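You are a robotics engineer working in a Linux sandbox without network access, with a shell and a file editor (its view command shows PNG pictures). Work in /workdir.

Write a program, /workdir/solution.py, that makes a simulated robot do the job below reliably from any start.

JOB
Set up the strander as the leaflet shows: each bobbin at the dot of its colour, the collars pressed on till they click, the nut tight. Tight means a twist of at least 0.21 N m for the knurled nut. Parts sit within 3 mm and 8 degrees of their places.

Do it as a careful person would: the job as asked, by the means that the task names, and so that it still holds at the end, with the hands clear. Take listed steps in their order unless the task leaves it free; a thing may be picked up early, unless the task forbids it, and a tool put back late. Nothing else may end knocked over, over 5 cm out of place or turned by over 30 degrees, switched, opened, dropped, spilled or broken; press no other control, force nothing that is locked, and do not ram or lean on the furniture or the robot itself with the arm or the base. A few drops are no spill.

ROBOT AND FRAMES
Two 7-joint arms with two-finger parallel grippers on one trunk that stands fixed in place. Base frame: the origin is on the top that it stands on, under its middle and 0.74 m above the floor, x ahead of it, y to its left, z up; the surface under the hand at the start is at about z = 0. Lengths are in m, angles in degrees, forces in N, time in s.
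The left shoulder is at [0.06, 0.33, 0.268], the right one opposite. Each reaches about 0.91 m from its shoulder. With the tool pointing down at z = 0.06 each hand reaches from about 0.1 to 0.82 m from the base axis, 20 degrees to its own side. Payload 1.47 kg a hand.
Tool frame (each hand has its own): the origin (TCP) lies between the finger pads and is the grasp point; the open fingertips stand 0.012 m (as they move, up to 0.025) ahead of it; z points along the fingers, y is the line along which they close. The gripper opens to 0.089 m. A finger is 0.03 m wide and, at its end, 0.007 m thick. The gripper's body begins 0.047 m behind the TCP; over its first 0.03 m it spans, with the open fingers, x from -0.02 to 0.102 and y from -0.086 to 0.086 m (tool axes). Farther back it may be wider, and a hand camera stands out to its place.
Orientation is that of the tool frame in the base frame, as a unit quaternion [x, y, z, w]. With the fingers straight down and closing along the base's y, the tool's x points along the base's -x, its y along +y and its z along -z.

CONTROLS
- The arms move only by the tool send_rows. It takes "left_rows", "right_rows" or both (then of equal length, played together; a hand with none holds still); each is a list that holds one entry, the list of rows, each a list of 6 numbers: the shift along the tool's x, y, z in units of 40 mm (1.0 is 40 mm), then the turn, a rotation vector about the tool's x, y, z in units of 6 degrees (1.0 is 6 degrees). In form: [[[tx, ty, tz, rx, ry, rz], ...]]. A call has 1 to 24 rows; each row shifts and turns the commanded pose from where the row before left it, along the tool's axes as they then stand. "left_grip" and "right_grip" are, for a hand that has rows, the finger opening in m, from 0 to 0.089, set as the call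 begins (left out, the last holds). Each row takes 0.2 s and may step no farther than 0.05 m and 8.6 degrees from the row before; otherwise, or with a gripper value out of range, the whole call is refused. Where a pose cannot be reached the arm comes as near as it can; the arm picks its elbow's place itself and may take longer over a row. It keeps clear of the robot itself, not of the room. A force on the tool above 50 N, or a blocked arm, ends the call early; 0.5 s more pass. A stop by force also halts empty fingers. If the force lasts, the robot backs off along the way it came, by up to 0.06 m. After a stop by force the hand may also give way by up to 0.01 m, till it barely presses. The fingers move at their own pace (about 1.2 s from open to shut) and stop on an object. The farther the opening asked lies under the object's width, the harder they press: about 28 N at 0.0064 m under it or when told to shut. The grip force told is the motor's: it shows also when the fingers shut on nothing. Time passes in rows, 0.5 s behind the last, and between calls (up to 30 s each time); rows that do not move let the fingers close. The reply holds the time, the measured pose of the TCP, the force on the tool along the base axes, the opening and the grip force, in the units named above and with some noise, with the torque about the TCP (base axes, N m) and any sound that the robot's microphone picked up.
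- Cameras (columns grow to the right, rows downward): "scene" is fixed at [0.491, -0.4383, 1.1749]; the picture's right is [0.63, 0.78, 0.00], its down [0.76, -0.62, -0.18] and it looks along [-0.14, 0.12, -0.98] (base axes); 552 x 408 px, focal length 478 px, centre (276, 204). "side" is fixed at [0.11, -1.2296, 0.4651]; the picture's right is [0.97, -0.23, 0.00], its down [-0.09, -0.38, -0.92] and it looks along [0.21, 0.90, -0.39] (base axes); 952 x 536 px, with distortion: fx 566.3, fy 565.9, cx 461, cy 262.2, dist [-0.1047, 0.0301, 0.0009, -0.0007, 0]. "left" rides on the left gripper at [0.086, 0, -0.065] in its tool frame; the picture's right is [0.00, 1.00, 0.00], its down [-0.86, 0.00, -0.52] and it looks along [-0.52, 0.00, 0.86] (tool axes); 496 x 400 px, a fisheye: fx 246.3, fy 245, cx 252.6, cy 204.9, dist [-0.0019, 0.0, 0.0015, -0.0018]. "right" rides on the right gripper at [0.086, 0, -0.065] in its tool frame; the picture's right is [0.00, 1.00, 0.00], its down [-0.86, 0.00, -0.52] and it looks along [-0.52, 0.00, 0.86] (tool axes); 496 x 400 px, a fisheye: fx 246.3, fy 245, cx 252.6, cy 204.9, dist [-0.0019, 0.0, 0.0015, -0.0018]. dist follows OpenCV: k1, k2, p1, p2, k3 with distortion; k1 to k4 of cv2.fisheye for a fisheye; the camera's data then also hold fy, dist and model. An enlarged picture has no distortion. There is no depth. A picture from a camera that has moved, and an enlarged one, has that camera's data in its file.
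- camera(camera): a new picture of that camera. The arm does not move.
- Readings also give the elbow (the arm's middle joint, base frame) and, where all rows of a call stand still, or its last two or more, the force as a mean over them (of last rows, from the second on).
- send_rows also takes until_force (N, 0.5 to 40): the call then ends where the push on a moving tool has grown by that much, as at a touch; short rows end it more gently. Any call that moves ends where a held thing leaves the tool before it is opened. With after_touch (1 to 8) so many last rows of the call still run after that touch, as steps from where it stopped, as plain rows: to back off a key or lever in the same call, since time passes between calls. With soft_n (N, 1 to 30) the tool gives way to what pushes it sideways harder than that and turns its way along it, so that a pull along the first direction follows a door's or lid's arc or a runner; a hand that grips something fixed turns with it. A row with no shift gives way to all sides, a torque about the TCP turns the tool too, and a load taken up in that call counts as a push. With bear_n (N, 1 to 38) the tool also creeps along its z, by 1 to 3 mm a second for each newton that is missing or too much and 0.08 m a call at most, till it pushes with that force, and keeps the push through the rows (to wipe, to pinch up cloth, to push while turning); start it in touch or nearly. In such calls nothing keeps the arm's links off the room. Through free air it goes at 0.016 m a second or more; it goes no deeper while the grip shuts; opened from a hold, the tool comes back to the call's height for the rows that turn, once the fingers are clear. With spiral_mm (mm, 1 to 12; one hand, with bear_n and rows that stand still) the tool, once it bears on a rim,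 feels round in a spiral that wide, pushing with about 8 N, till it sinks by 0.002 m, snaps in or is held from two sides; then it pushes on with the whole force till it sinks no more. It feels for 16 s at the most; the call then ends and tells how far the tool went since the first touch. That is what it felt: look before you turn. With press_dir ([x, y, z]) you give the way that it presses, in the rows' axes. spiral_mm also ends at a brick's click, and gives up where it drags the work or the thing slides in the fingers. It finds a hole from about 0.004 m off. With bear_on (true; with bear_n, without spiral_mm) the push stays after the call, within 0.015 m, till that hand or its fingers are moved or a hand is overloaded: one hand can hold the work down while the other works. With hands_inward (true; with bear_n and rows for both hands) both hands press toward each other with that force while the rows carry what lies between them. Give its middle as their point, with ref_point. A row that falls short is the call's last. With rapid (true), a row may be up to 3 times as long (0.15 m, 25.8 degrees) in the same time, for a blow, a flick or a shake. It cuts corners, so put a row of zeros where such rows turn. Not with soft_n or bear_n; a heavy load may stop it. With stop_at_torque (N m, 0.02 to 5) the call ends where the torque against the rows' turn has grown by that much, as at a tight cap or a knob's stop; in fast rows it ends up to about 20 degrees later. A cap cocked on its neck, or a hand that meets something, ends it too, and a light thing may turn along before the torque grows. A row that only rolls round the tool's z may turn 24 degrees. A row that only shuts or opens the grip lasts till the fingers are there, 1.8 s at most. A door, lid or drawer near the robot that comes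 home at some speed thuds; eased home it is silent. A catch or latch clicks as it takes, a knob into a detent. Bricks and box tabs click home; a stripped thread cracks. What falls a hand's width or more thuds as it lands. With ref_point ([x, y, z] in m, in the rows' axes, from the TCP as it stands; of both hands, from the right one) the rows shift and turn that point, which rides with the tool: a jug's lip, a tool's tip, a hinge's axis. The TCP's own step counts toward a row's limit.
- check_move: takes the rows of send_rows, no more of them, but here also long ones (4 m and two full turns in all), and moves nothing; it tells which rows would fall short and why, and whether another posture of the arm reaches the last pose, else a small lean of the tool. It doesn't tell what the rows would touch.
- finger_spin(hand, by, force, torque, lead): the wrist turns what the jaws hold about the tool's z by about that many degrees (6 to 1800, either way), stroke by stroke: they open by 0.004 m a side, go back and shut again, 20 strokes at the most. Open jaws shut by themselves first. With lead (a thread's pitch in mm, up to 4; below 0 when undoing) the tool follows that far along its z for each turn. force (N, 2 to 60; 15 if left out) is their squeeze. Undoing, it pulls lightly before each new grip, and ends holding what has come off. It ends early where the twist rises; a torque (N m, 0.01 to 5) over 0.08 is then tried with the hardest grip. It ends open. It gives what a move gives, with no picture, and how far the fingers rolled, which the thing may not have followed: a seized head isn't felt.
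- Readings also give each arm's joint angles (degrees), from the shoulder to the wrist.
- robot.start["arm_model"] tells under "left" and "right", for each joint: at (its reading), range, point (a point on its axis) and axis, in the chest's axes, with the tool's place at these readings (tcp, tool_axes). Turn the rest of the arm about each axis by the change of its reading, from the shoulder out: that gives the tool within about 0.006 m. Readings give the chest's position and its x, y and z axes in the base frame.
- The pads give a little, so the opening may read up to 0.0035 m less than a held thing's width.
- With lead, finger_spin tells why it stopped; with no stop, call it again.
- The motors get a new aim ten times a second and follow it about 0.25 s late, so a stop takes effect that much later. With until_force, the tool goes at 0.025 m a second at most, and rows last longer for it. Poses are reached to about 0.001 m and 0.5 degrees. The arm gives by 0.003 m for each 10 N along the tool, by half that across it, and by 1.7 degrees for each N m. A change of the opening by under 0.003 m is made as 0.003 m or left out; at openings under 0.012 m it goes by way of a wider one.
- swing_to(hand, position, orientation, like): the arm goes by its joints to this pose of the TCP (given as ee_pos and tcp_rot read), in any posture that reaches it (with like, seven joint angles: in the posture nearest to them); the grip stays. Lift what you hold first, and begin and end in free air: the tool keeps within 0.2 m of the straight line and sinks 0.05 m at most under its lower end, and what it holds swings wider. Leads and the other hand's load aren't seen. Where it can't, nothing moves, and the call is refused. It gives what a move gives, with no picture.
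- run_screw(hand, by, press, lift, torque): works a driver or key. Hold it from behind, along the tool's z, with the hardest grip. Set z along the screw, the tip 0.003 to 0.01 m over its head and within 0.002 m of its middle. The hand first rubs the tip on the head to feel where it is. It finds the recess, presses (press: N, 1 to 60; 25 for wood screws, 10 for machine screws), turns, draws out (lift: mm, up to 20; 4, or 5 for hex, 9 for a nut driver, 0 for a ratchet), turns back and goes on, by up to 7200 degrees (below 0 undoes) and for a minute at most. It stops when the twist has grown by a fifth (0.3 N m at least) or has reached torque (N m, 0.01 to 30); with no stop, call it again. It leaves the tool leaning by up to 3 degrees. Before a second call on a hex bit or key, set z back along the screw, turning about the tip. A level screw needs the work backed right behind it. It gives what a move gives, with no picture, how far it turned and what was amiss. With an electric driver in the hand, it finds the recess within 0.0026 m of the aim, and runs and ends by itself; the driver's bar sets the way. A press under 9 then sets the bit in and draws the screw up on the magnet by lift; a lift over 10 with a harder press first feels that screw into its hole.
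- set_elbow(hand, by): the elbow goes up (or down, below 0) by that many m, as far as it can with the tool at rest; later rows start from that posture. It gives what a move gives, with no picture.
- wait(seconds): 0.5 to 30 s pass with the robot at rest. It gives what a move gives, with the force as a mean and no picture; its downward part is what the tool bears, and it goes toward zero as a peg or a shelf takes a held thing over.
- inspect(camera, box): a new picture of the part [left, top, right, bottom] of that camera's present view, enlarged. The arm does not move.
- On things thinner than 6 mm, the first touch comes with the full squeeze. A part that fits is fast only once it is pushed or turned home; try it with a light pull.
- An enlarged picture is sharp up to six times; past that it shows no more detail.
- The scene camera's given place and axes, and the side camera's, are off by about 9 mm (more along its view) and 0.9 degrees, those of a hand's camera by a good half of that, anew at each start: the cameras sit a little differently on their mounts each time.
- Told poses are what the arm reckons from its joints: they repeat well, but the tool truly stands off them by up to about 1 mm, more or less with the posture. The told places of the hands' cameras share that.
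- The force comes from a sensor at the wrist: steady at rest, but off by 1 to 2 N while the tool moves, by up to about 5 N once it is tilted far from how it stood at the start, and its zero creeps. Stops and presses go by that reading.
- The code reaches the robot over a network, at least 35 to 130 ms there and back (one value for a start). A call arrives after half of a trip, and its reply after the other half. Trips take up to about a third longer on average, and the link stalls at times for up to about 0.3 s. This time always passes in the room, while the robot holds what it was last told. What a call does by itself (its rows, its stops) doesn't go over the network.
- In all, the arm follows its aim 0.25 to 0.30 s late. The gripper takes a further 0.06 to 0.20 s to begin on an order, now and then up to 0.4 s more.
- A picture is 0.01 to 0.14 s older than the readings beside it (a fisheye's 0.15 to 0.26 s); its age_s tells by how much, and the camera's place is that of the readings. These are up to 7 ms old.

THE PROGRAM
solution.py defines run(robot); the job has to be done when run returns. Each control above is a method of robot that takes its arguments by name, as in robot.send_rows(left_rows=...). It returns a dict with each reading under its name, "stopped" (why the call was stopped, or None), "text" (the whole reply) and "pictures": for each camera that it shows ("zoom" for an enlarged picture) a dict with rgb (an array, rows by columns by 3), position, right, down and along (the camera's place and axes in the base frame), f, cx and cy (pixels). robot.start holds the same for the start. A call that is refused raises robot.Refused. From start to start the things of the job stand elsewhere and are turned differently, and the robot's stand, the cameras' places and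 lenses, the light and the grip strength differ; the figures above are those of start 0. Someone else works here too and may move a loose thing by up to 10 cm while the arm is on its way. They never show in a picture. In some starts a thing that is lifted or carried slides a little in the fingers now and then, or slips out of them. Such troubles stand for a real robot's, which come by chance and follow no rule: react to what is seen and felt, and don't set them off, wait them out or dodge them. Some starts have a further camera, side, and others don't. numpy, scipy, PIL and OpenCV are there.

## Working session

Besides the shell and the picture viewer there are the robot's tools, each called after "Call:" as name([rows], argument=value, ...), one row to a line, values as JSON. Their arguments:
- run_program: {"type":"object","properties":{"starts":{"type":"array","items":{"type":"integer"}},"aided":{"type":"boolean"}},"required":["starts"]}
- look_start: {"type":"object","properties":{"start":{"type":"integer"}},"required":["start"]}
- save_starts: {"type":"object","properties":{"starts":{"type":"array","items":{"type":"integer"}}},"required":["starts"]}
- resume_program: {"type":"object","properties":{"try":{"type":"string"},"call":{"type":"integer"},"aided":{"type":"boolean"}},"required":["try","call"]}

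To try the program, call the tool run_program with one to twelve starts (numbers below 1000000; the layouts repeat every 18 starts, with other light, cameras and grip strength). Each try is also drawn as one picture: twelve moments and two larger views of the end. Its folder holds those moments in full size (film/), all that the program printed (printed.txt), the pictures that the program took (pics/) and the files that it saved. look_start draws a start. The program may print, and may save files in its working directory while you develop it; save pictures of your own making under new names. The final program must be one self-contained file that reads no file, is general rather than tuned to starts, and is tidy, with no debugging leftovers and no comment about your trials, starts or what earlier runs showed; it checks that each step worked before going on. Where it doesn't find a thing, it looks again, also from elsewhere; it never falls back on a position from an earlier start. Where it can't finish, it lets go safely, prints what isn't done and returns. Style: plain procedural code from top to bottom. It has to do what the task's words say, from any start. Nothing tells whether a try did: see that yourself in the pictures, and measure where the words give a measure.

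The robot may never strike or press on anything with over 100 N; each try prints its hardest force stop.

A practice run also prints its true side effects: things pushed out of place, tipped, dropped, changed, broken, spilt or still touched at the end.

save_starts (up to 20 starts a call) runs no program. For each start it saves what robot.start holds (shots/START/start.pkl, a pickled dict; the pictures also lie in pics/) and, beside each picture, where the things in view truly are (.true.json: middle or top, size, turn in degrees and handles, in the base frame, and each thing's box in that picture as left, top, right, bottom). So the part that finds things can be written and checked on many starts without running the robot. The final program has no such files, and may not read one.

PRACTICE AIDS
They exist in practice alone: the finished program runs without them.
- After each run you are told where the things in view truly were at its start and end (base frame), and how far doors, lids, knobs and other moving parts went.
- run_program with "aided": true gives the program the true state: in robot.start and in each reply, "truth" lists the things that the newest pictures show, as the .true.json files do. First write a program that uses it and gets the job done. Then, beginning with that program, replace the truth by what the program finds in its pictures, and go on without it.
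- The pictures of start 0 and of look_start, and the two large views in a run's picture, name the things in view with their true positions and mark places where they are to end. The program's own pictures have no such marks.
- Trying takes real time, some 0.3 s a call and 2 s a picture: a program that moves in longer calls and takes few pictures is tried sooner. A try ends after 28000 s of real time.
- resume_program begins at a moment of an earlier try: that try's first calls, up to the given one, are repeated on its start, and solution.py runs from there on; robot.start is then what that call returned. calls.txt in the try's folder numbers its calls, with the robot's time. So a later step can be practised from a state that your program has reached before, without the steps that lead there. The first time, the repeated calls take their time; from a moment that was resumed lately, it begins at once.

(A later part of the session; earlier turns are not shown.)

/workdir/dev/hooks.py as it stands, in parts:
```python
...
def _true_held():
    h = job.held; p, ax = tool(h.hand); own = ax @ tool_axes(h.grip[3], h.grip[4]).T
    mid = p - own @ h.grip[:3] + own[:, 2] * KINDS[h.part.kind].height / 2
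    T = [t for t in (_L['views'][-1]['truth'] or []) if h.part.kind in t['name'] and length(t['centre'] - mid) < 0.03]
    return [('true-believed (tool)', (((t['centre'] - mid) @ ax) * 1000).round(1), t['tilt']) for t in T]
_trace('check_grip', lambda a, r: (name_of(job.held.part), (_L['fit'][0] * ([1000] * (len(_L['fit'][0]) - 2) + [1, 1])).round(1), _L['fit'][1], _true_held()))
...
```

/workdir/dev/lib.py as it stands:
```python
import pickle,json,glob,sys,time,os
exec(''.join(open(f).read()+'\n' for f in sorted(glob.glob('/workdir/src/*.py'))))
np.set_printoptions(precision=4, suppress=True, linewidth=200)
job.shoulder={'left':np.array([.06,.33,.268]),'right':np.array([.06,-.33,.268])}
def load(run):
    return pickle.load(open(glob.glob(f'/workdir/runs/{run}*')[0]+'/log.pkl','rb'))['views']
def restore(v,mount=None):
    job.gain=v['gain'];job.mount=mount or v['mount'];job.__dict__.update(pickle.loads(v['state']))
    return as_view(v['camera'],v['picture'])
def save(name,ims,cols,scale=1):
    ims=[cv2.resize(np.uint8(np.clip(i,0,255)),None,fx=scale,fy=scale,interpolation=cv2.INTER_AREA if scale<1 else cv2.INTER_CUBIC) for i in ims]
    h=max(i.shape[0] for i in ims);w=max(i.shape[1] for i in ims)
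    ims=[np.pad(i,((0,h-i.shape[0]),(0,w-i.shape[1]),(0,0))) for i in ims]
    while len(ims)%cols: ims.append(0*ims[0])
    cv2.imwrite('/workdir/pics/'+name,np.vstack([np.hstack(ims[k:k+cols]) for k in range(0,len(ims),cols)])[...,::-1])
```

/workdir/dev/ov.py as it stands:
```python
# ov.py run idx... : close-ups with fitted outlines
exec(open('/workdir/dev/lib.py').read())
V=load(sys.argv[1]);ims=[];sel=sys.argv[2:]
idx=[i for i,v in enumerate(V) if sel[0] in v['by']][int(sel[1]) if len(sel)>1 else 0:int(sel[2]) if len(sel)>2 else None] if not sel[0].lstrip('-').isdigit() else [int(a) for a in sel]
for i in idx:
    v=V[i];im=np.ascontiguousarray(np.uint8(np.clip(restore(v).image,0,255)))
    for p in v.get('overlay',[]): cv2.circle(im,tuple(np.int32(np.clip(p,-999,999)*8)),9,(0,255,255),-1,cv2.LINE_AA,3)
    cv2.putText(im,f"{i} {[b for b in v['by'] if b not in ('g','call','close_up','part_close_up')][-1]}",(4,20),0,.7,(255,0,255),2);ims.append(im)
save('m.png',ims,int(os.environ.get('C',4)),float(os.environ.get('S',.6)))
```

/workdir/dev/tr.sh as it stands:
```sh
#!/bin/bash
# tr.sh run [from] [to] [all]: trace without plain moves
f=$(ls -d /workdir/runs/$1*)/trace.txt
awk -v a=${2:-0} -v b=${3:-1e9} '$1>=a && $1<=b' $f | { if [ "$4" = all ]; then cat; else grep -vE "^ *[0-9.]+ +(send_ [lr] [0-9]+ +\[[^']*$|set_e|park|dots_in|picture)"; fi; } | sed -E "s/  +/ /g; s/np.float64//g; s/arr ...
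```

```bash
cd /workdir; grep -E "check_grip|lower|snap|SETBACK|spiral|finge" runs/016_start7/trace.txt | sed -E "s/  +/ /g; s/np.float64//g; s/array//g; s/\[ /[/g; s/ \]/]/g; s/, /,/g; s/true-believed \(tool\)//" | cut -c1-190
```

```text
 196.6 check_grip ('red bobbin',([0.1,0.2,-0.5,0.]),1.0,[('',([-0.1,0.3,0.4]),0)])
 205.6 lower 13.0 mm
 207.5 lower 0.1 mm
 288.7 check_grip ('blue bobbin',([0.3,0.8,-0.9,0.]),1.0,[('',([0. ,-0.1,0.4]),0)])
 295.5 lower 20.1 mm
 298.1 lower 0.2 mm
 330.6 check_grip ('yellow bobbin',([-0.4,0.3,-0.3,0.]),0.99,[('',([0.4,0.3,-0.1]),0)])
 339.6 lower -0.2 mm
 389.3 check_grip ('green bobbin',([-0. ,0.2,-0.5,0.]),1.0,[('',([-0.6,0.1,0.1]),0)])
 397.5 lower -0.5 mm
 429.5 check_grip ('brown bobbin',([-0. ,0.3,-1.1,0.]),0.81,[('',([-0.2,-0.5,0.3]),0)])
 439.2 lower 0.4 mm
 499.3 check_grip ('white bobbin',([-0.5,0. ,-0.6,0.]),1.0,[('',([0. ,-0.4,-0.7]),0)])
 509.8 lower -0.6 mm
 576.1 check_grip ('collar',([0.1,0.8,-0.3,0.]),0.77,[('',([-0.2,-0.5,-0.4]),0)])
 582.4 lower 0.7 mm
 596.1 send_ l 3 {'bear_n': 25,'press_dir': [-0.001,0.004,1.0]} [0.2812 0.1259 0.1312 -89.8371 0.2437] F [-5.7,4.7,22.9] w 0.0 J [32,-26,11,159,7,47,-52] ['heard: snap']
 628.3 check_grip ('collar',([0. ,0.4,0.2,0.]),0.8,[('',([-0. ,-0.4,-0.2]),1)])
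 632.4 lower 10.4 mm
 638.4 send_ l 3 {'bear_n': 8,'press_dir': [0.006,0.001,1.0],'spiral_mm': 4} [0.2362 0.0507 0.1211 -74.883 0.6368] F [0.1,0.4,1.3] w 0.0236 J [37,-19,21,154,10,43,-24] ['the left tool went s
 639.4 lower 1.2 mm
 652.4 send_ l 3 {'bear_n': 25,'press_dir': [-0.004,0.008,1.0]} [0.2381 0.0502 0.1312 -75.0464 0.0698] F [-3.6,9.3,25.8] w 0.0 J [37,-20,21,153,10,46,-25] ['heard: snap']
 733.9 check_grip ('collar',([0.9,0.3,-0.8,0.]),0.88,[('',([0.1,-0.4,-0.3]),0)])
 739.7 lower 1.2 mm
 751.9 send_ l 3 {'bear_n': 25,'press_dir': [0.003,0.0,1.0]} [0.2809 -0.0259 0.1311 -89.8379 0.0002] F [-4.4,8.1,24.1] w 0.0 J [32,-2,26,136,1,46,-32] ['heard: snap']
 783.1 check_grip ('collar',([-0.3,0.8,-0.4,0.]),0.86,[('',([-0.1,0.2,-0.7]),0)])
 789.5 lower 0.4 mm
 802.7 send_ l 3 {'bear_n': 25,'press_dir': [0.0,0.003,1.0]} [0.3686 -0.0265 0.1315 269.8379 0.1621] F [-5.4,6.7,24.1] w 0.0 J [42,8,7,125,-1,48,-40] ['heard: snap']
 830.2 check_grip ('collar',([-0.6,0.4,-0.5,0.]),0.83,[('',([-0.4,0.2,-0.9]),0)])
 834.3 lower 0.0 mm
 847.9 send_ l 3 {'bear_n': 30,'press_dir': [-0.002,0.001,1.0]} [0.4129 0.0505 0.131 -74.7245 0.2036] F [-7.3,6.8,29.4] w 0.0 J [32,4,7,130,-1,46,-36] ['heard: snap']
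 879.0 check_grip ('collar',([0.1,-0. ,-0.3,0.]),0.75,[('',([-0.6,-0.3,0.3]),0)])
 885.5 lower 0.7 mm
 898.3 send_ l 3 {'bear_n': 25,'press_dir': [-0.001,-0.001,1.0]} [0.3694 0.1256 0.1311 269.838 0.0809] F [-5.7,4.0,23.6] w 0.0 J [23,-11,11,146,3,45,-59] ['heard: snap']
 947.6 check_grip ('plate',([0.7,1.2,-0.6,0.]),0.81,[('',([0.8,-1.5,0.3]),0)])
 954.3 lower -0.2 mm
1000.3 check_grip ('nut',([-0.1,0.7,-0.2,0.]),0.95,[('',([0.2,0.1,-0.6]),0)])
1005.1 lower 0.2 mm
1078.2 finge r {'by': 1800,'lead': 1.25,'torque': 0.32} [0.3252 0.0497 0.1772 269.5959 -0.2415] F [-0.5,0.3,0.1] w 0.042 J [30,2,25,123,-1,55,146] ['fingers rolled: 990.0','strokes: 7']
1140.2 finge r {'by': 1800,'lead': 1.25,'torque': 0.32} [0.3251 0.0498 0.1751 258.8747 -0.6926] F [0.3,0.6,-0.2] w 0.042 J [31,2,25,124,-1,53,157] ['fingers rolled: 910.0','strokes: 6']
1176.7 finge r {'by': 1800,'lead': 1.25,'torque': 0.32} [0.3246 0.0493 0.173 12.1761 0.6186] F [-0.3,0.3,-0.1] w 0.0423 J [28,2,27,124,-1,53,44] ['fingers rolled: 279.0','strokes: 4','stoppe
1346.7 SETBACK in mount the bridge is not to be found
1381.1 SETBACK in look_at the left hand finds no way
1424.9 check_grip ('bridge',([6.5,2.9,10.7,-0.3]),0.84,[('',([-0.2,0.7,0.]),9)])
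1432.2 lower -4.4 mm
1436.2 SETBACK in mount the bridge is not on its seat
1605.2 SETBACK in mount the bridge is not to be found
1642.5 SETBACK in look_at the left hand finds no way
1772.7 SETBACK in mount the bridge is not to be found
```

View /workdir/runs/016_start7/film.png

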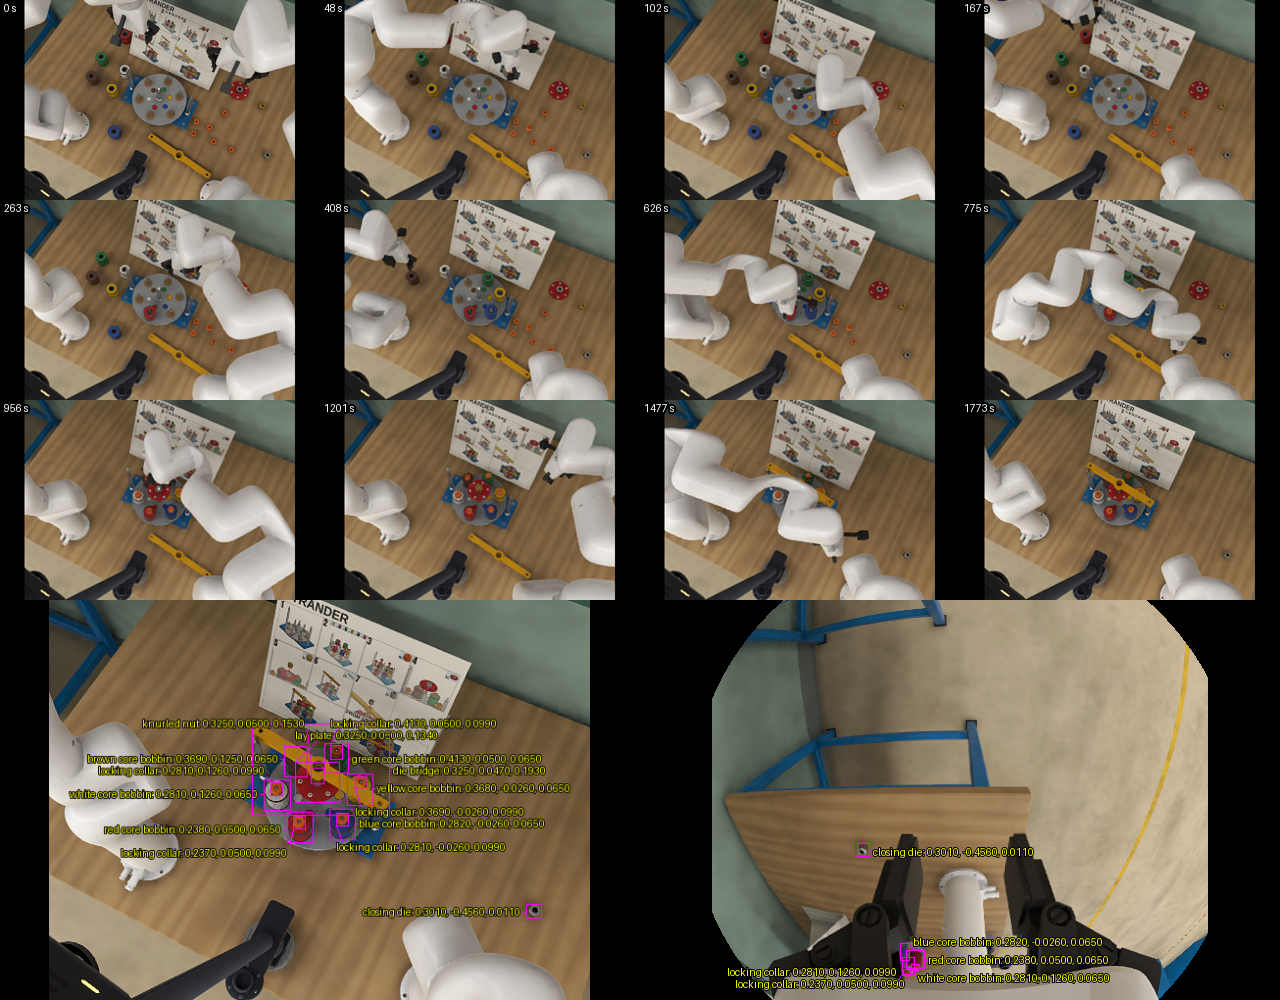

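```bash
cd /workdir; W=200 dev/tr.sh 016_start7 1176 1440 | cut -c1-200; grep -E "picture" runs/016_start7/trace.txt | awk '$1>1176 && $1<1440' | awk '{printf "%s:%s:%s ",$1,$3,$5}'
```

```text
1176.7 finge r {'by': 1800,'lead': 1.25,'torque': 0.32} [0.3246 0.0493 0.173 12.1761 0.6186] F [-0.3,0.3,-0.1] w 0.0423 J [28,2,27,124,-1,53,44] ['fingers rolled: 279.0','strokes: 4','stopped: the twi
1178.7 measure ('nut',([-0. ,-0.3,-0.7]),(0.0),0.92)
1178.7 tighten 
1178.7 mount ==== DONE nut
1178.7 ---- state 15 bridge
1178.7 plan ('bridge',([0.1433,-0.1289,-0.]),'right','cost 1.6',([0.,0.]),'to',([0.325,0.05 ,0.185]))
1185.5 look_at (([0.1433,-0.1289,-0.]),2)
1194.0 look_at (([0.445,0.3 ,0.]),1)
1203.1 look_at (([0.4449,-0.2 ,0.]),1)
1203.1 NOT IN REACH right [0.175 0.2562 0.2598 90. 10.] 21 right hand would fall short: row 19,20 (row 19: the arm would meet the other arm; short by 0.04 m and 2.0 degrees; no clear posture reaches t
1203.1 NOT IN REACH right [0.1864 0.2577 0.2598 105. 10.] 21 right hand would fall short: row 19,20 (row 19: the arm would meet the other arm; short by 0.019 m and 1.0 degrees; no clear posture reache
1203.1 NOT IN REACH right [0.1522 0.2148 0.2482 75. 20.] 21 right hand would fall short: row 19,20 (row 19: the arm would meet the other arm; short by 0.019 m and 1.0 degrees; no clear posture reaches
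1203.1 NOT IN REACH right [0.1969 0.2621 0.2598 120. 10.] 21 right hand would fall short: row 20 (row 20: the arm would meet the other arm; short by 0.018 m and 2.0 degrees; no clear posture reaches t
1213.6 look_at (([0.175,0.3 ,0.]),1)
1222.8 look_at (([0.1749,-0.2 ,0.]),2)
1222.8 plan ('bridge',([0.1424,-0.1289,0.]),'right','cost 1.6',([0.,0.]),'to',([0.325,0.05 ,0.185]))
1229.7 look_at (([0.1424,-0.1289,0.]),2)
1235.8 look_at (([0.175,0.05 ,0.]),1)
1241.7 look_at (([0.445,0.05 ,0.]),1)
1253.1 look_at (([0.4449,-0.47 ,0.]),0)
1270.3 look_at (([0.4451,0.57 ,0.]),0)
1284.3 look_at (([0.1749,-0.47 ,0.]),1)
1297.6 look_at (([0.1751,0.57 ,0.]),1)
1310.3 look_at (([0.4448,-0.75 ,0.]),1)
1326.4 look_at (([0.4452,0.85 ,0.]),1)
1337.3 look_at (([0.1748,-0.75 ,0.]),1)
1346.7 look_at (([0.1752,0.85 ,0.]),1)
1346.7 SETBACK in mount the bridge is not to be found
1347.8 recover 
1347.8 ---- state 16 bridge
1358.5 look_at (([0.445,0.3 ,0.]),1)
1370.0 look_at (([0.4449,-0.2 ,0.]),1)
1381.1 look_at (([0.175,0.3 ,0.]),1)
1381.1 NOT IN REACH left [0.1769 -0.1995 0.2634 15. 0.] 21 left hand would fall short: row 20 (row 20: the arm would meet the other arm; short by 0.013 m and 0.0 degrees; no clear posture reaches the 
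1381.1 NOT IN REACH left [0.1769 -0.2 0.2634 0. 0.] 21 left hand would fall short: row 20 (row 20: the arm would meet the other arm; short by 0.009 m and 0.0 degrees; no clear posture reaches the last
1381.1 NOT IN REACH left [0.1767 -0.199 0.2634 30. 0.] 21 left hand would fall short: row 20 (row 20: the arm would meet the other arm; short by 0.016 m and 0.0 degrees; no clear posture reaches the l
1381.1 NOT IN REACH left [0.1769 -0.2005 0.2634 345. 0.] 21 left hand would fall short: row 20 (row 20: the arm would meet the other arm; short by 0.016 m and 1.0 degrees; no clear posture reaches the
1381.1 NOT IN REACH left [0.1767 -0.201 0.2634 330. 0.] 21 left hand would fall short: row 20 (row 20: the arm would meet the other arm; short by 0.02 m and 1.0 degrees; no clear posture reaches the l
1381.1 NOT IN REACH left [0.1327 -0.1887 0.2598 345. 10.] 21 left hand would fall short: row 19,20 (row 19: the arm would meet the other arm; short by 0.014 m and 1.0 degrees; no clear posture reaches
1381.1 NOT IN REACH left [0.1764 -0.1986 0.2634 45. 0.] 21 left hand would fall short: row 20 (row 20: the arm would meet the other arm; short by 0.015 m and 1.0 degrees; no clear posture reaches the 
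1381.1 NOT IN REACH left [0.1764 -0.2014 0.2634 315. 0.] 21 left hand would fall short: row 20 (row 20: the arm would meet the other arm; short by 0.02 m and 2.0 degrees; no clear posture reaches the 
1381.1 NOT IN REACH left [0.137 -0.1781 0.2598 330. 10.] 21 left hand would fall short: row 20 (row 20: the arm would meet the other arm; short by 0.02 m and 1.0 degrees; no clear posture reaches the 
1381.1 NOT IN REACH left [0.1759 -0.2017 0.2634 300. 0.] 21 left hand would fall short: row 20 (row 20: the arm would meet the other arm; short by 0.02 m and 2.0 degrees; no clear posture reaches the 
1381.1 NOT IN REACH left [0.144 -0.169 0.2598 315. 10.] 21 left hand would fall short: row 20 (row 20: the arm would meet the other arm; short by 0.007 m and 1.0 degrees; no clear posture reaches the 
1381.1 NOT IN REACH left [0.1759 -0.1983 0.2634 60. 0.] 21 left hand would fall short: row 20 (row 20: the arm would meet the other arm; short by 0.016 m and 1.0 degrees; no clear posture reaches the 
1381.1 SETBACK in look_at the left hand finds no way
1390.5 look_at (([0.175,0.05 ,0.]),2)
1390.5 plan ('bridge',([0.1421,-0.1277,0.]),'left','cost 2.1',([180.,0.]),'to',([0.325,0.05 ,0.185]))
1390.5 NOT IN REACH left [0.1462 -0.1121 0.1958 255. 0.] 21 left hand would fall short: row 19 (row 19: the arm would meet the other arm; short by 0.007 m and 5.0 degrees; no clear posture reaches the
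1390.5 NOT IN REACH left [0.1421 -0.1115 0.1958 270. 0.] 19 left hand would fall short: row 17 (row 17: the arm would meet the other arm; short by 0.006 m and 3.0 degrees; no clear posture reaches the
1396.9 send_ l 10 [0.1524 -0.1094 0.2014 243.5978 -0.] F [-0.3,0.7,0.8] w 0.0 J [80,-2,-2,124,0,58,-38] ['left hand out of reach,approached as far as the arm can: row 10 (row 10: the arm would meet th
1399.5 look_at (([0.1421,-0.1277,0.]),2)
1399.5 plan ('bridge',([0.1414,-0.1306,0.]),'left','cost 2.9',([180.,0.]),'to',([0.325,0.05 ,0.185]))
1401.5 send_ l 1 {'left_grip': 0.034} [0.1505 -0.1138 0.1956 239.9022 -0.] F [-0.4,0.8,0.8] w 0.034 J [80,-1,-1,124,0,57,-42] 
1405.0 measure ('bridge',([-0.5,0.8,0.]),(81.4),1.0)
1409.5 send_ l 14 {'until_force': 6} [0.1469 -0.0914 0.0285 261.3269 0.0746] F [-0.5,0.6,1.0] w 0.034 J [84,14,-5,137,2,28,-22] 
1411.6 send_ l 1 {'left_grip': 0.016} [0.1469 -0.0913 0.0284 261.3269 0.0746] F [-0.4,1.7,0.7] w 0.024 J [84,14,-5,138,2,28,-22] 
1412.6 take ('bridge',([0.039 ,-0. ,0.0284,179.8796,0.0746]))
1424.9 check_grip ('bridge',([6.5,2.9,10.7,-0.3]),0.84,[('true-believed (tool)',([-0.2,0.7,0.]),9)])
1432.2 send_ l 11 {'until_force': 5,'soft_n': 2} [0.329 0.0832 0.2222 268.9295 -10.1409] F [-4.7,3.0,0.6] w 0.0272 J [66,-15,-18,132,-12,70,-37] 
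1432.2 lower -4.4 mm
1434.1 send_ l 1 {'left_grip': 0.034} [0.329 0.0831 0.2217 268.7612 -9.8997] F [-0.6,0.9,0.7] w 0.034 J [66,-15,-18,132,-12,70,-38] 
1436.2 measure ('bridge',([0.1,-2.8,-0.8]),(82.3),1.0)
1436.2 SETBACK in mount the bridge is not on its seat
1437.2 recover 
1437.2 ---- state 17 bridge
1178.7:77:right 1185.5:78:right 1194.0:79:right 1203.1:80:right 1213.6:81:right 1222.8:82:right 1229.7:83:right 1235.8:84:right 1241.7:85:right 1253.1:86:right 1270.3:87:left 1284.3:88:right 1297.6:89:left 1310.3:90:right 1326.4:91:left 1337.3:92:right 1346.7:93:left 1358.5:94:left 1370.0:95:left 1381.1:96:left 1390.5:97:left 1399.5:98:left 1405.0:99:left 1424.9:100:left 1436.2:101:left 
```

```bash
cd /workdir; grep -nE "SETBACK in mount|NOT IN|state" runs/016_start2/trace.txt | cut -c1-260 | head -50
```

```text
91: 138.4 ---- state 1 red bobbin
136: 207.6 ---- state 2 blue bobbin
172: 246.0 ---- state 3 yellow bobbin
217: 306.4 ---- state 4 green bobbin
239: 327.6 SETBACK in mount the left hand was stopped in row 1 (left hand): the held thing left the tool; the commanded pose is now the measured one
242: 328.4 ---- state 5 brown bobbin
251: 341.4 NOT IN REACH right [ 0.2133  0.2562  0.1958 75.      0.    ] 21 right hand would fall short: row 20, 21 (row 20: the arm would meet the other arm; short by 0.043 m and 4.0 degrees; no clear posture reaches the last pose from here)
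252: 341.4 NOT IN REACH right [ 0.2175  0.2556  0.1958 90.      0.    ] 21 right hand would fall short: row 20, 21 (row 20: the arm would meet the other arm; short by 0.036 m and 4.0 degrees; no clear posture reaches the last pose from here; it does with the t
253: 341.4 NOT IN REACH right [ 0.2094  0.2578  0.1958 60.      0.    ] 21 right hand would fall short: row 20, 21 (row 20: the arm would meet the other arm; short by 0.041 m and 3.0 degrees; no clear posture reaches the last pose from here)
254: 341.4 NOT IN REACH right [ 0.2046  0.2236  0.19   75.     10.    ] 21 right hand would fall short: row 20, 21 (row 20: the arm would meet the other arm; short by 0.027 m and 3.0 degrees; no clear posture reaches the last pose from here; it does with the t
255: 341.4 NOT IN REACH right [  0.2216   0.2562   0.1958 105.       0.    ] 21 right hand would fall short: row 20, 21 (row 20: the arm would meet the other arm; short by 0.019 m and 2.0 degrees; no clear posture reaches the last pose from here; it does with 
256: 341.4 NOT IN REACH right [ 0.2061  0.2604  0.1958 45.      0.    ] 21 right hand would fall short: row 20, 21 (row 20: the arm would meet the other arm; short by 0.02 m and 2.0 degrees; no clear posture reaches the last pose from here; it does with the to
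269: 365.3 NOT IN REACH right [ 0.2176  0.2729  0.0404 75.      0.    ] 6 right hand would fall short: row 2, 3, 4, 5, 6 (row 2: the arm would meet the other arm; short by 0.012 m and 4.0 degrees; another posture of the arm reaches the last pose)
270: 365.3 NOT IN REACH right [ 0.2176  0.2729  0.0404 90.      0.    ] 6 right hand would fall short: row 2, 3, 4, 5, 6 (row 2: the arm would meet the other arm; short by 0.011 m and 2.0 degrees; another posture of the arm reaches the last pose)
271: 365.3 NOT IN REACH right [ 0.2176  0.2729  0.0404 60.      0.    ] 8 right hand would fall short: row 2, 3, 4, 5, 6, 7, 8 (row 2: the arm would meet the other arm; short by 0.006 m and 4.0 degrees; another posture of the arm reaches the last pose)
272: 365.3 NOT IN REACH right [  0.2176   0.2729   0.0404 105.       0.    ] 6 right hand would fall short: row 2, 3, 4, 5, 6 (row 2: the arm would meet the other arm; short by 0.007 m and 3.0 degrees; another posture of the arm reaches the last pose)
273: 365.3 NOT IN REACH right [ 0.2176  0.2729  0.0404 45.      0.    ] 10 right hand would fall short: row 2, 3, 4, 5, 6, 7, 8, 9, 10 (row 2: the arm would meet the other arm; short by 0.004 m and 4.0 degrees; another posture of the arm reaches the last pose)
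274: 365.3 NOT IN REACH right [  0.2176   0.2729   0.0404 120.       0.    ] 8 right hand would fall short: row 3, 4, 5, 6, 7, 8 (row 3: the arm would meet the other arm; short by 0.014 m and 4.0 degrees; another posture of the arm reaches the last pose)
275: 365.3 NOT IN REACH right [ 0.2176  0.2729  0.0404 30.      0.    ] 12 right hand would fall short: row 2, 3, 4, 5, 6, 7, 8, 9, 10, 11, 12 (row 2: the arm would meet the other arm; short by 0.003 m and 3.0 degrees; no clear posture reaches the last pose fr
276: 365.3 NOT IN REACH right [ 0.2176  0.2729  0.0404 15.      0.    ] 14 right hand would fall short: row 2, 3, 4, 5, 6, 7, 8, 9, 10, 11, 12, 13, 14 (row 2: the arm would meet the other arm; short by 0.002 m and 3.0 degrees; no clear posture reaches the last
277: 365.3 NOT IN REACH right [0.2176 0.2729 0.0404 0.     0.    ] 16 right hand would fall short: row 2, 3, 4, 5, 6, 7, 8, 9, 10, 11, 12, 13, 14, 15, 16 (row 2: the arm would meet the other arm; short by 0.002 m and 3.0 degrees; no clear posture reaches the l
278: 365.3 NOT IN REACH right [  0.2176   0.2729   0.0404 345.       0.    ] 19 right hand would fall short: row 3, 4, 5, 6, 7, 8, 9, 10, 11, 12, 13, 14, 15, 16, 17, 18, 19 (row 3: the arm would meet the other arm; short by 0.007 m and 9.0 degrees; no clear po
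279: 365.3 NOT IN REACH right [  0.2176   0.2729   0.0404 330.       0.    ] 21 right hand would fall short: row 3, 4, 5, 6, 7, 8, 9, 10, 11, 12, 13, 14, 15, 16, 17, 18, 19, 20, 21 (row 3: the arm would meet the other arm; short by 0.006 m and 9.0 degrees; no 
280: 365.3 NOT IN REACH right [  0.2176   0.2729   0.0404 195.       0.    ] 19 right hand would fall short: row 4, 5, 6, 7, 8, 9, 10, 11, 12, 13, 14, 15, 16, 17, 18, 19 (row 4: the arm would meet the other arm; short by 0.005 m and 4.0 degrees; another postur
282: 365.3 SETBACK in mount the right hand finds no way
285: 367.4 ---- state 6 white bobbin
301: 377.3 SETBACK in mount the white bobbin is not where it was
304: 378.2 ---- state 7 green bobbin
358: 454.4 ---- state 8 brown bobbin
366: 470.1 NOT IN REACH right [ 0.2137  0.2564  0.1958 75.      0.    ] 21 right hand would fall short: row 20, 21 (row 20: the arm would meet the other arm; short by 0.036 m and 3.0 degrees; no clear posture reaches the last pose from here; it does with the t
367: 470.1 NOT IN REACH right [ 0.2179  0.2559  0.1958 90.      0.    ] 21 right hand would fall short: row 20, 21 (row 20: the arm would meet the other arm; short by 0.03 m and 3.0 degrees; no clear posture reaches the last pose from here; it does with the to
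368: 470.1 NOT IN REACH right [ 0.2099  0.258   0.1958 60.      0.    ] 21 right hand would fall short: row 20, 21 (row 20: the arm would meet the other arm; short by 0.03 m and 3.0 degrees; no clear posture reaches the last pose from here; it does with the to
369: 470.1 NOT IN REACH right [ 0.205   0.2238  0.19   75.     10.    ] 21 right hand would fall short: row 20, 21 (row 20: the arm would meet the other arm; short by 0.027 m and 3.0 degrees; no clear posture reaches the last pose from here; it does with the t
370: 470.1 NOT IN REACH right [  0.2221   0.2564   0.1958 105.       0.    ] 21 right hand would fall short: row 20, 21 (row 20: the arm would meet the other arm; short by 0.016 m and 2.0 degrees; no clear posture reaches the last pose from here; it does with 
371: 470.1 NOT IN REACH right [ 0.2065  0.2606  0.1958 45.      0.    ] 21 right hand would fall short: row 20, 21 (row 20: the arm would meet the other arm; short by 0.01 m and 1.0 degrees; no clear posture reaches the last pose from here; it does with the to
384: 494.0 NOT IN REACH right [ 0.2179  0.2729  0.0404 75.      0.    ] 6 right hand would fall short: row 2, 3, 4, 5, 6 (row 2: the arm would meet the other arm; short by 0.015 m and 5.0 degrees; another posture of the arm reaches the last pose)
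385: 494.0 NOT IN REACH right [ 0.2179  0.2729  0.0404 90.      0.    ] 6 right hand would fall short: row 2, 3, 4, 5, 6 (row 2: the arm would meet the other arm; short by 0.014 m and 3.0 degrees; another posture of the arm reaches the last pose)
386: 494.0 NOT IN REACH right [  0.2179   0.2729   0.0404 315.       0.    ] 21 right hand would fall short: row 2, 3, 4, 5, 6, 7, 8, 9, 10, 11, 12, 13, 14, 15, 16, 17, 18, 19, 20, 21 (row 2: the arm would meet the other arm; short by 0.002 m and 4.0 degrees; 
387: 494.0 NOT IN REACH right [  0.2195   0.2671   0.0404 105.       0.    ] 6 right hand would fall short: row 2, 3, 4, 5, 6 (row 2: the arm would meet the other arm; short by 0.01 m and 4.0 degrees; another posture of the arm reaches the last pose)
388: 494.0 NOT IN REACH right [  0.2179   0.2729   0.0404 285.       0.    ] 21 right hand would fall short: row 2, 3, 4, 5, 6, 7, 8, 9, 10, 11, 12, 13, 14, 15, 16, 17, 18, 19, 20, 21 (row 2: the arm would meet the other arm; short by 0.001 m and 4.0 degrees; 
389: 494.0 NOT IN REACH right [  0.2179   0.2729   0.0404 105.       0.    ] 6 right hand would fall short: row 2, 3, 4, 5, 6 (row 2: the arm would meet the other arm; short by 0.012 m and 4.0 degrees; another posture of the arm reaches the last pose)
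392: 497.1 SETBACK in mount the right hand was stopped in row 3 (right hand): the arm was blocked (forearm on something outside); the commanded pose is now the measured one
395: 497.9 ---- state 9 white bobbin
459: 602.9 ---- state 10 brown bobbin
462: 602.9 NOT IN REACH right [  0.2039   0.2765   0.1958 345.       0.    ] 18 right hand would fall short: row 14, 15, 16, 17, 18 (row 14: the arm would meet the other arm; short by 0.005 m and 2.0 degrees; no clear posture reaches the last pose from here; i
463: 602.9 NOT IN REACH right [0.2033 0.2723 0.1958 0.     0.    ] 16 right hand would fall short: row 13, 14, 15, 16 (row 13: the arm would meet the other arm; short by 0.017 m and 6.0 degrees; no clear posture reaches the last pose from here; it does with th
464: 602.9 NOT IN REACH right [  0.2055   0.2804   0.1958 330.       0.    ] 21 right hand would fall short: row 18, 19, 20 (row 18: the arm would meet the other arm; short by 0.015 m and 4.0 degrees; no clear posture reaches the last pose from here; it does w
465: 602.9 NOT IN REACH right [ 0.2039  0.2682  0.1958 15.      0.    ] 16 right hand would fall short: row 13, 14, 15, 16 (row 13: the arm would meet the other arm; short by 0.009 m and 3.0 degrees; no clear posture reaches the last pose from here; it does wi
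466: 602.9 NOT IN REACH right [ 0.2055  0.2643  0.1958 30.      0.    ] 16 right hand would fall short: row 14, 15, 16 (row 14: the arm would meet the other arm; short by 0.018 m and 4.0 degrees; no clear posture reaches the last pose from here; it does with t
467: 602.9 NOT IN REACH right [  0.2081   0.2837   0.1958 315.       0.    ] 21 right hand would fall short: row 18, 19, 20, 21 (row 18: the arm would meet the other arm; short by 0.014 m and 5.0 degrees; no clear posture reaches the last pose from here; it do
```

```bash
cd /workdir; C=3 S=0.85 python3 dev/ov.py 016_start7 78 83 98 99 100 101; awk '$1>1411 && $1<1433' runs/016_start7/trace.txt | grep send_ | sed -E "s/  +/ /g" | cut -c1-140
```

```text
1411.6 send_ l 1 {'left_grip': 0.016} [ 0.1469 -0.0913 0.0284 261.3269 0.0746] F [-0.4, 1.7, 0.7] w 0.024 J [84, 14, -5, 138, 2, 28, -22] 
1412.6 send_ l 2 [ 0.147 -0.0899 0.0932 261.4878 -0.4966] F [0.5, 2.8, -2.1] w 0.024 J [83, 5, -5, 136, 0, 40, -20] 
1413.5 send_ l 1 [ 0.147 -0.0902 0.0968 261.4007 -0.9819] F [0.6, 3.1, -3.7] w 0.024 J [83, 5, -5, 135, 0, 41, -20] 
1417.5 send_ l 17 [ 0.2553 -0.0126 0.1797 265.5419 -0. ] F [-0.5, 0.5, -2.2] w 0.024 J [73, -11, -12, 137, -3, 54, -32] 
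1421.3 send_ l 16 [ 0.3228 0.0878 0.255 267.5691 0.0137] F [-6.3, -1.0, -2.2] w 0.0248 J [67, -24, -21, 134, -9, 69, -42] 
1423.0 send_ l 1 [ 0.3229 0.0879 0.2552 267.5696 -0.0655] F [-6.1, -0.5, -2.1] w 0.0248 J [67, -24, -21, 134, -9, 69, -42] 
1423.8 send_ l 1 [ 0.3248 0.0891 0.2553 269.6758 0.1621] F [-6.7, -0.6, -2.3] w 0.0264 J [66, -24, -21, 135, -9, 69, -40] 
1426.1 send_ l 2 [ 0.3283 0.085 0.2692 -89.9855 -10.2274] F [-6.3, 2.8, -0.7] w 0.0272 J [66, -17, -18, 125, -12, 79, -37] 
1426.9 send_ l 1 [ 0.3292 0.0847 0.2549 -89.7439 -9.8977] F [-5.6, 2.8, 0.6] w 0.0276 J [66, -16, -18, 127, -12, 76, -37] 
1427.7 send_ l 1 [ 0.3276 0.0843 0.2532 -89.8615 -10.792 ] F [-5.0, 2.7, 0.4] w 0.0276 J [66, -16, -17, 127, -12, 76, -36] 
1428.5 send_ l 1 [ 0.3286 0.0834 0.2543 269.927 -10.9613] F [-5.1, 2.2, -0.3] w 0.0276 J [66, -15, -17, 127, -12, 77, -37] 
1429.3 send_ l 1 [ 0.3282 0.0834 0.2534 -89.9925 -10.631 ] F [-4.6, 2.5, -0.3] w 0.0276 J [66, -16, -17, 127, -12, 76, -37] 
1432.2 send_ l 11 {'until_force': 5, 'soft_n': 2} [ 0.329 0.0832 0.2222 268.9295 -10.1409] F [-4.7, 3.0, 0.6] w 0.0272 J [66, -15, -18, 132,
```

View /workdir/pics/m.png

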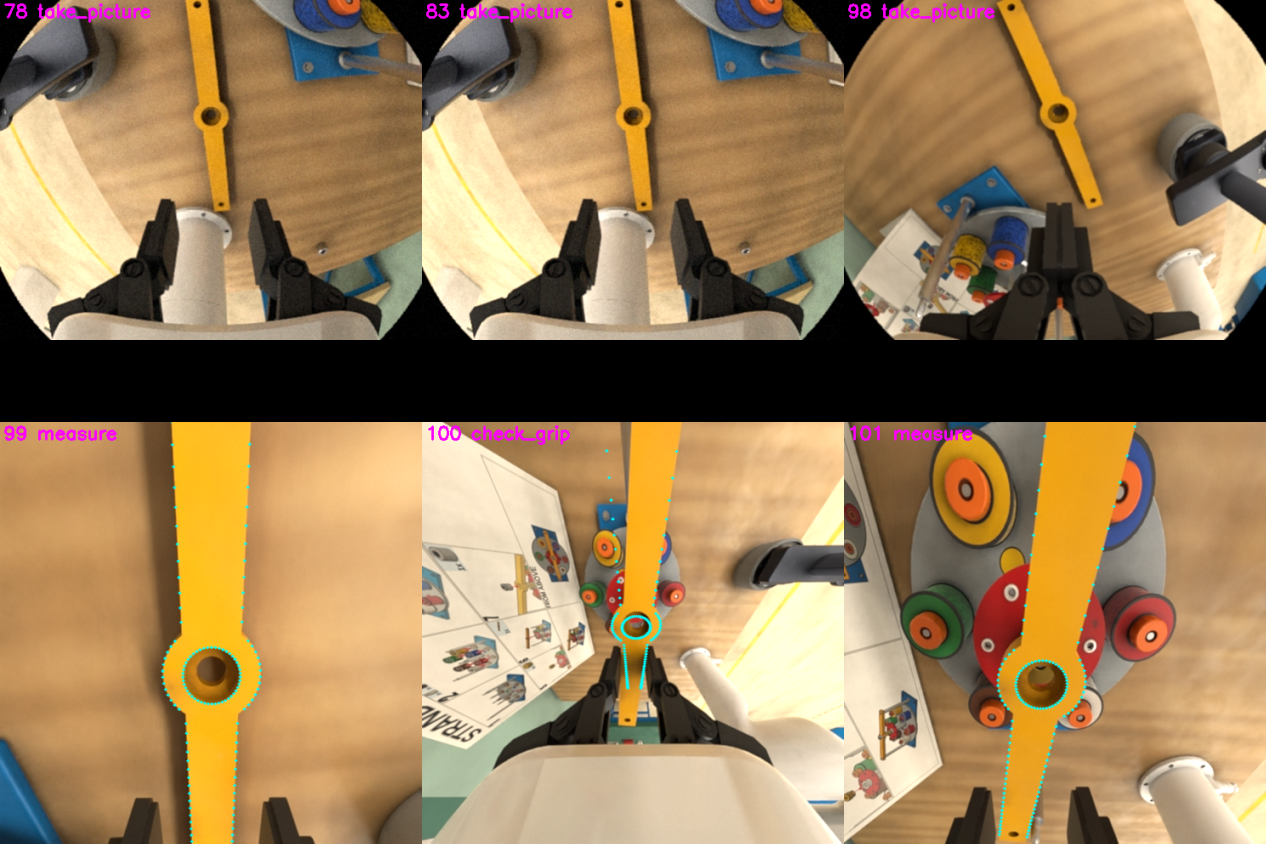

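```bash
cd /workdir; f() { awk -v a=$1 -v b=$2 '$1>=a && $1<=b' runs/016_start2/trace.txt | grep -v "NOT IN" | sed -E "s/  +/ /g; s/np.float64//g; s/array//g; s/\[ /[/g; s/ \]/]/g; s/, /,/g" | cut -c1-${3:-170}; }; f 480 498; echo; f 905 950 | head -50; grep "NOT IN" runs/016_start2/trace.txt | awk '$1>905' | head -3 | cut -c1-330; f 366 378
```

```text
 480.1 send_ r 19 [0.5529 -0.3994 0.2796 -0.1093 5.1582] F [0.2,-0.7,0.2] w 0.0616 J [-21,0,13,110,1,65,-9] 
 484.5 send_ r 19 [0.5109 -0.0386 0.2377 44.7463 7.5138] F [0.2,-0.2,-0.2] w 0.0616 J [2,8,32,109,-4,57,-10] 
 488.9 send_ r 19 [0.2208 0.2225 0.1954 89.7508 10.1396] F [0.2,-0.5,0.2] w 0.0616 J [28,22,50,106,-18,51,-4] 
 489.9 set_e r {'by': 0.15} [0.2207 0.2226 0.1953 89.7508 10.1396] F [0.4,-0.4,-0.1] w 0.0616 J [35,19,42,106,-13,50,-8] ['right hand out of reach,approached as far as th
 490.7 send_ r 1 [0.2204 0.2227 0.193 89.7508 10.1396] F [0.2,-0.6,0.0] w 0.0616 J [35,19,42,106,-13,50,-8] 
 491.4 send_ r 1 [0.2181 0.2216 0.19 90.0667 9.8973] F [-0.4,-1.1,0.2] w 0.0616 J [36,20,42,107,-14,49,-8] 
 492.5 picture 38 camera right
 492.5 look_at (([0.2179,0.272 ,0.]),11)
 492.5 plan ('brown bobbin',([0.2179,0.2729,0.]),'right','cost 2.2',([75.,0.]),'to',([0.3681,0.0258,0.04]))
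 492.5 park left
 494.0 send_ r 1 {'right_grip': 0.062} [0.2182 0.2221 0.1898 89.9929 9.9851] F [0.0,-0.5,0.3] w 0.0616 J [36,20,42,107,-14,49,-7] 
 497.1 send_ r 6 [0.2251 0.2198 0.194 89.1272 10.3131] F [0.2,0.0,0.1] w 0.0616 J [12,80,106,101,-83,94,26] ['the right forearm leant on something,up to 45 N','hardest pr
 497.1 SETBACK in take the right hand was stopped in row 3 (right hand): the arm was blocked (forearm on something outside); the commanded pose is now the measured one
 497.1 SETBACK in mount the right hand was stopped in row 3 (right hand): the arm was blocked (forearm on something outside); the commanded pose is now the measured one
 497.9 send_ r 1 [0.224 0.22 0.1933 89.4936 10.4704] F [0.0,-0.2,0.1] w 0.0616 J [12,81,106,101,-82,94,26] ['the right forearm leant on something,up to 5 N','hardest pres
 497.9 recover 
 497.9 ---- state 9 white bobbin
 497.9 plan ('white bobbin',([0.2376,0.1938,0.]),'left','cost 1.5',([270.,0.]),'to',([0.2806,0.0258,0.04]))

 906.0 send_ l 14 {'until_force': 6} [0.1832 -0.0944 0.0292 210.0179 0.3617] F [0.0,0.3,0.0] w 0.0341 J [29,22,43,134,-27,33,-57] ['hardest press of base,trunk or arm so 
 907.7 send_ l 1 {'left_grip': 0.016} [0.1832 -0.0946 0.0291 210.1289 0.3914] F [0.0,0.1,0.1] w 0.0239 J [29,22,43,134,-27,33,-57] ['hardest press of base,trunk or arm so
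 908.7 send_ l 2 [0.1838 -0.0933 0.0937 210.1284 0.4722] F [0.3,0.4,-0.1] w 0.0239 J [21,11,53,133,-13,41,-67] ['hardest press of base,trunk or arm so far: 41 N','stops s
 908.7 take ('collar',([-0.0005,-0.0002,0.0291,210.1289,0.3914]))
 909.5 send_ l 1 [0.183 -0.0936 0.1274 210.0179 0.3617] F [0.2,0.5,-0.2] w 0.0239 J [18,5,56,132,-5,46,-73] ['hardest press of base,trunk or arm so far: 41 N','stops so f
 912.7 send_ l 12 [0.3682 -0.1263 0.1721 209.9075 0.2806] F [0.0,0.3,0.0] w 0.0239 J [17,24,45,102,-19,61,-82] ['hardest press of base,trunk or arm so far: 41 N','stops s
 913.7 set_e l {'by': 0.15} [0.3684 -0.1266 0.1725 209.9076 0.3913] F [0.2,0.1,-0.2] w 0.0239 J [25,22,35,103,-14,60,-85] ['left hand out of reach,approached as far as th
 914.5 send_ l 1 [0.3683 -0.1268 0.1545 209.9087 0.5612] F [0.2,0.4,0.2] w 0.0239 J [25,23,34,104,-14,57,-84] ['hardest press of base,trunk or arm so far: 41 N','stops so
 915.5 picture 61 inspect left
 915.5 check_grip ('collar',([0.1,0.5,-0.2,0.]),0.75,[('true-believed (tool)',([-0.6,0.5,0.4]),0)])
 916.5 send_ l 1 [0.3684 -0.1262 0.1542 209.9081 0.7531] F [0.1,0.4,0.1] w 0.0239 J [25,23,35,104,-14,57,-85] ['hardest press of base,trunk or arm so far: 41 N','stops so
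 917.3 send_ l 1 [0.3681 -0.1257 0.1391 209.9081 0.7531] F [0.0,0.5,-0.3] w 0.0239 J [26,24,34,105,-15,55,-84] ['hardest press of base,trunk or arm so far: 41 N','stops s
 918.0 send_ l 1 [0.3683 -0.1257 0.1387 209.9081 0.7531] F [0.1,0.4,-0.2] w 0.0239 J [26,24,34,105,-15,55,-84] ['hardest press of base,trunk or arm so far: 41 N','stops s
 918.8 send_ l 1 [0.3686 -0.1248 0.1388 210.3791 0.4424] F [0.1,0.4,0.0] w 0.0239 J [26,24,34,105,-16,56,-83] ['hardest press of base,trunk or arm so far: 41 N','stops so
 920.2 send_ l 8 {'until_force': 5,'soft_n': 2} [0.3683 -0.1265 0.1307 210.3787 0.4124] F [-0.2,-1.5,-0.7] w 0.0239 J [26,25,34,105,-16,55,-83] ['hardest press of base,tr
 920.2 lower 10.9 mm
 926.0 send_ l 3 {'bear_n': 8,'press_dir': [-0.007,-0.004,1.0],'spiral_mm': 4} [0.3674 -0.126 0.121 210.6021 0.1616] F [0.1,0.0,1.0] w 0.0239 J [26,25,33,107,-17,52,-82] 
 927.0 send_ l 2 {'until_force': 5,'soft_n': 2} [0.3679 -0.1265 0.1209 210.6014 0.3116] F [-0.2,0.4,0.9] w 0.0239 J [26,26,33,106,-17,53,-82] ['hardest press of base,trun
 927.0 lower 1.1 mm
 928.2 send_ l 1 {'left_grip': 0.034} [0.3679 -0.1265 0.1207 210.6014 0.3116] F [-0.2,0.5,0.0] w 0.0341 J [26,26,33,106,-17,53,-82] ['hardest press of base,trunk or arm s
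 929.0 send_ l 1 [0.3677 -0.1264 0.1535 210.6018 0.3419] F [-0.1,0.3,-0.2] w 0.0341 J [25,23,35,105,-15,57,-83] ['hardest press of base,trunk or arm so far: 41 N','stops 
 930.0 picture 62 inspect left
 930.0 measure ('collar',([0.3,-0.3,0.3]),(0.0),0.87)
 931.6 send_ l 1 {'left_grip': 0.0} [0.3678 -0.1268 0.1539 210.6018 0.3419] F [0.1,0.4,0.1] w 0.0 J [26,23,35,104,-15,57,-83] ['hardest press of base,trunk or arm so far:
 934.2 send_ l 10 [0.3688 -0.1264 0.1549 269.8388 0.4049] F [0.2,0.3,-0.2] w 0.0 J [33,21,25,105,-10,56,-27] ['hardest press of base,trunk or arm so far: 41 N','stops so 
 935.0 send_ l 1 [0.3684 -0.1264 0.1523 269.8382 0.4051] F [0.1,0.1,-0.1] w 0.0 J [33,21,25,105,-11,56,-27] ['hardest press of base,trunk or arm so far: 41 N','stops so f
 935.8 send_ l 1 [0.3688 -0.1261 0.1361 269.8382 0.4051] F [-0.1,0.2,0.2] w 0.0 J [34,22,25,106,-11,54,-27] ['hardest press of base,trunk or arm so far: 41 N','stops so f
 937.0 send_ l 3 {'bear_n': 8,'press_dir': [-0.007,0.001,1.0]} [0.369 -0.1263 0.1324 269.8384 0.3239] F [-2.3,4.3,9.0] w 0.0 J [34,23,25,106,-12,53,-26] ['hardest press o
 938.1 send_ l 3 {'bear_n': 14,'press_dir': [-0.006,0.003,1.0]} [0.3688 -0.1263 0.1323 269.8394 0.4046] F [-2.3,4.1,13.3] w 0.0 J [34,23,25,106,-12,53,-26] ['hardest pres
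 939.3 send_ l 3 {'bear_n': 20,'press_dir': [-0.007,0.007,1.0]} [0.369 -0.1264 0.1322 269.6761 0.405] F [-4.6,7.6,20.4] w 0.0 J [34,23,25,106,-12,53,-27] ['hardest press 
 940.5 send_ l 3 {'bear_n': 25,'press_dir': [-0.007,0.001,1.0]} [0.369 -0.1261 0.1314 269.6758 0.4862] F [-4.1,8.1,24.6] w 0.0 J [33,23,25,106,-12,53,-27] ['heard: snap',
 941.3 send_ l 1 [0.3677 -0.124 0.137 269.6744 0.4063] F [-0.2,0.7,0.1] w 0.0 J [33,22,25,106,-11,54,-27] ['hardest press of base,trunk or arm so far: 41 N','stops so far
 942.1 send_ l 1 [0.3686 -0.1256 0.1523 269.6756 0.4054] F [0.2,0.6,-0.4] w 0.0 J [33,21,26,105,-10,56,-27] ['hardest press of base,trunk or arm so far: 41 N','stops so f
 942.1 press_home 
 942.1 mount ==== DONE collar
 942.1 ---- state 21 collar
 942.1 plan ('collar',([0.183 ,-0.2667,0.]),'left','cost 3.1',([0.,0.]),'to',([0.4118,-0.05 ,0.091]))
 942.1 park right
 942.1 SETBACK in look_at the left hand finds no way
 942.1 SETBACK in mount the left hand finds no way
 944.6 send_ l 1 [0.3687 -0.1257 0.1522 269.6756 0.4054] F [0.0,0.4,-0.2] w 0.0 J [33,21,26,105,-10,56,-27] ['hardest press of base,trunk or arm so far: 41 N','stops so f
 944.6 recover 
 944.6 ---- state 22 collar
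 944.6 plan ('collar',([0.183 ,-0.2667,0.]),'left','cost 2.5',([30.,0.]),'to',([0.3681,0.0258,0.091]))
 944.6 park right
 944.6 SETBACK in look_at the left hand finds no way
 944.6 SETBACK in mount the left hand finds no way
 947.0 send_ l 1 [0.3687 -0.1257 0.1522 269.6756 0.4054] F [0.0,0.2,-0.4] w 0.0 J [33,21,26,105,-10,56,-27] ['hardest press of base,trunk or arm so far: 41 N','stops so f
 947.0 recover 
 947.0 ---- state 23 collar
 942.1 NOT IN REACH left [  0.1716  -0.2553   0.1958 315.       0.    ] 15 left hand would fall short: row 11, 12, 13, 14, 15 (row 11: the arm would meet the other arm; short by 0.015 m and 3.0 degrees; no clear posture reaches the last pose from here)
 942.1 NOT IN REACH left [  0.1749  -0.2528   0.1958 300.       0.    ] 14 left hand would fall short: row 10, 11, 12, 13, 14 (row 10: the arm would meet the other arm; short by 0.008 m and 1.0 degrees; no clear posture reaches the last pose from here)
 942.1 NOT IN REACH left [  0.1788  -0.2512   0.1958 285.       0.    ] 14 left hand would fall short: row 10, 11, 12, 13, 14 (row 10: the arm would meet the other arm; short by 0.007 m and 0.0 degrees; no clear posture reaches the last pose from here)
 367.4 send_ r 1 [0.2176 0.222 0.1898 90.3156 10.3078] F [-0.3,0.0,0.1] w 0.0616 J [32,20,45,107,-16,49,-6] 
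 367.4 recover 
 367.4 ---- state 6 white bobbin
 367.4 plan ('white bobbin',([0.3315,0.2118,0.]),'right','cost 0.7',([60.,0.]),'to',([0.2806,0.0258,0.04]))
 367.4 park left
 369.8 send_ r 7 [0.3229 0.1986 0.1953 60.4141 0.2144] F [0.0,0.0,-0.2] w 0.0616 J [36,28,34,89,-17,67,14] 
 370.8 set_e r {'by': 0.15} [0.3231 0.1984 0.1953 60.1581 0.1567] F [-0.2,-0.1,0.0] w 0.0616 J [46,26,21,90,-10,66,10] ['right hand out of reach,approached as far as the 
 371.6 send_ r 1 [0.3233 0.1984 0.1952 60.1581 0.1567] F [0.0,0.0,-0.2] w 0.0616 J [46,26,22,90,-10,66,10] 
 372.7 picture 31 camera right
 372.7 look_at (([0.3315,0.2118,0.]),11)
 372.7 plan ('white bobbin',([0.3325,0.2134,0.]),'right','cost 0.7',([60.,0.]),'to',([0.2806,0.0258,0.04]))
 372.7 park left
 374.0 send_ r 1 {'right_grip': 0.062} [0.3232 0.1984 0.1952 60.1581 0.1567] F [-0.2,-0.2,-0.1] w 0.0616 J [46,26,22,90,-10,66,10] 
 375.1 send_ r 2 [0.3325 0.2138 0.1959 60.1581 0.1567] F [-0.2,0.3,-0.1] w 0.0616 J [47,30,21,84,-11,68,10] 
 376.2 send_ r 3 [0.3326 0.2148 0.1059 60.1581 0.1567] F [-0.2,-0.3,0.4] w 0.0616 J [48,35,20,90,-14,56,11] 
 377.3 picture 32 inspect right
 377.3 measure ('white bobbin',None,None,0.0)
 377.3 SETBACK in take the white bobbin is not where it was
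 377.3 SETBACK in mount the white bobbin is not where it was
```

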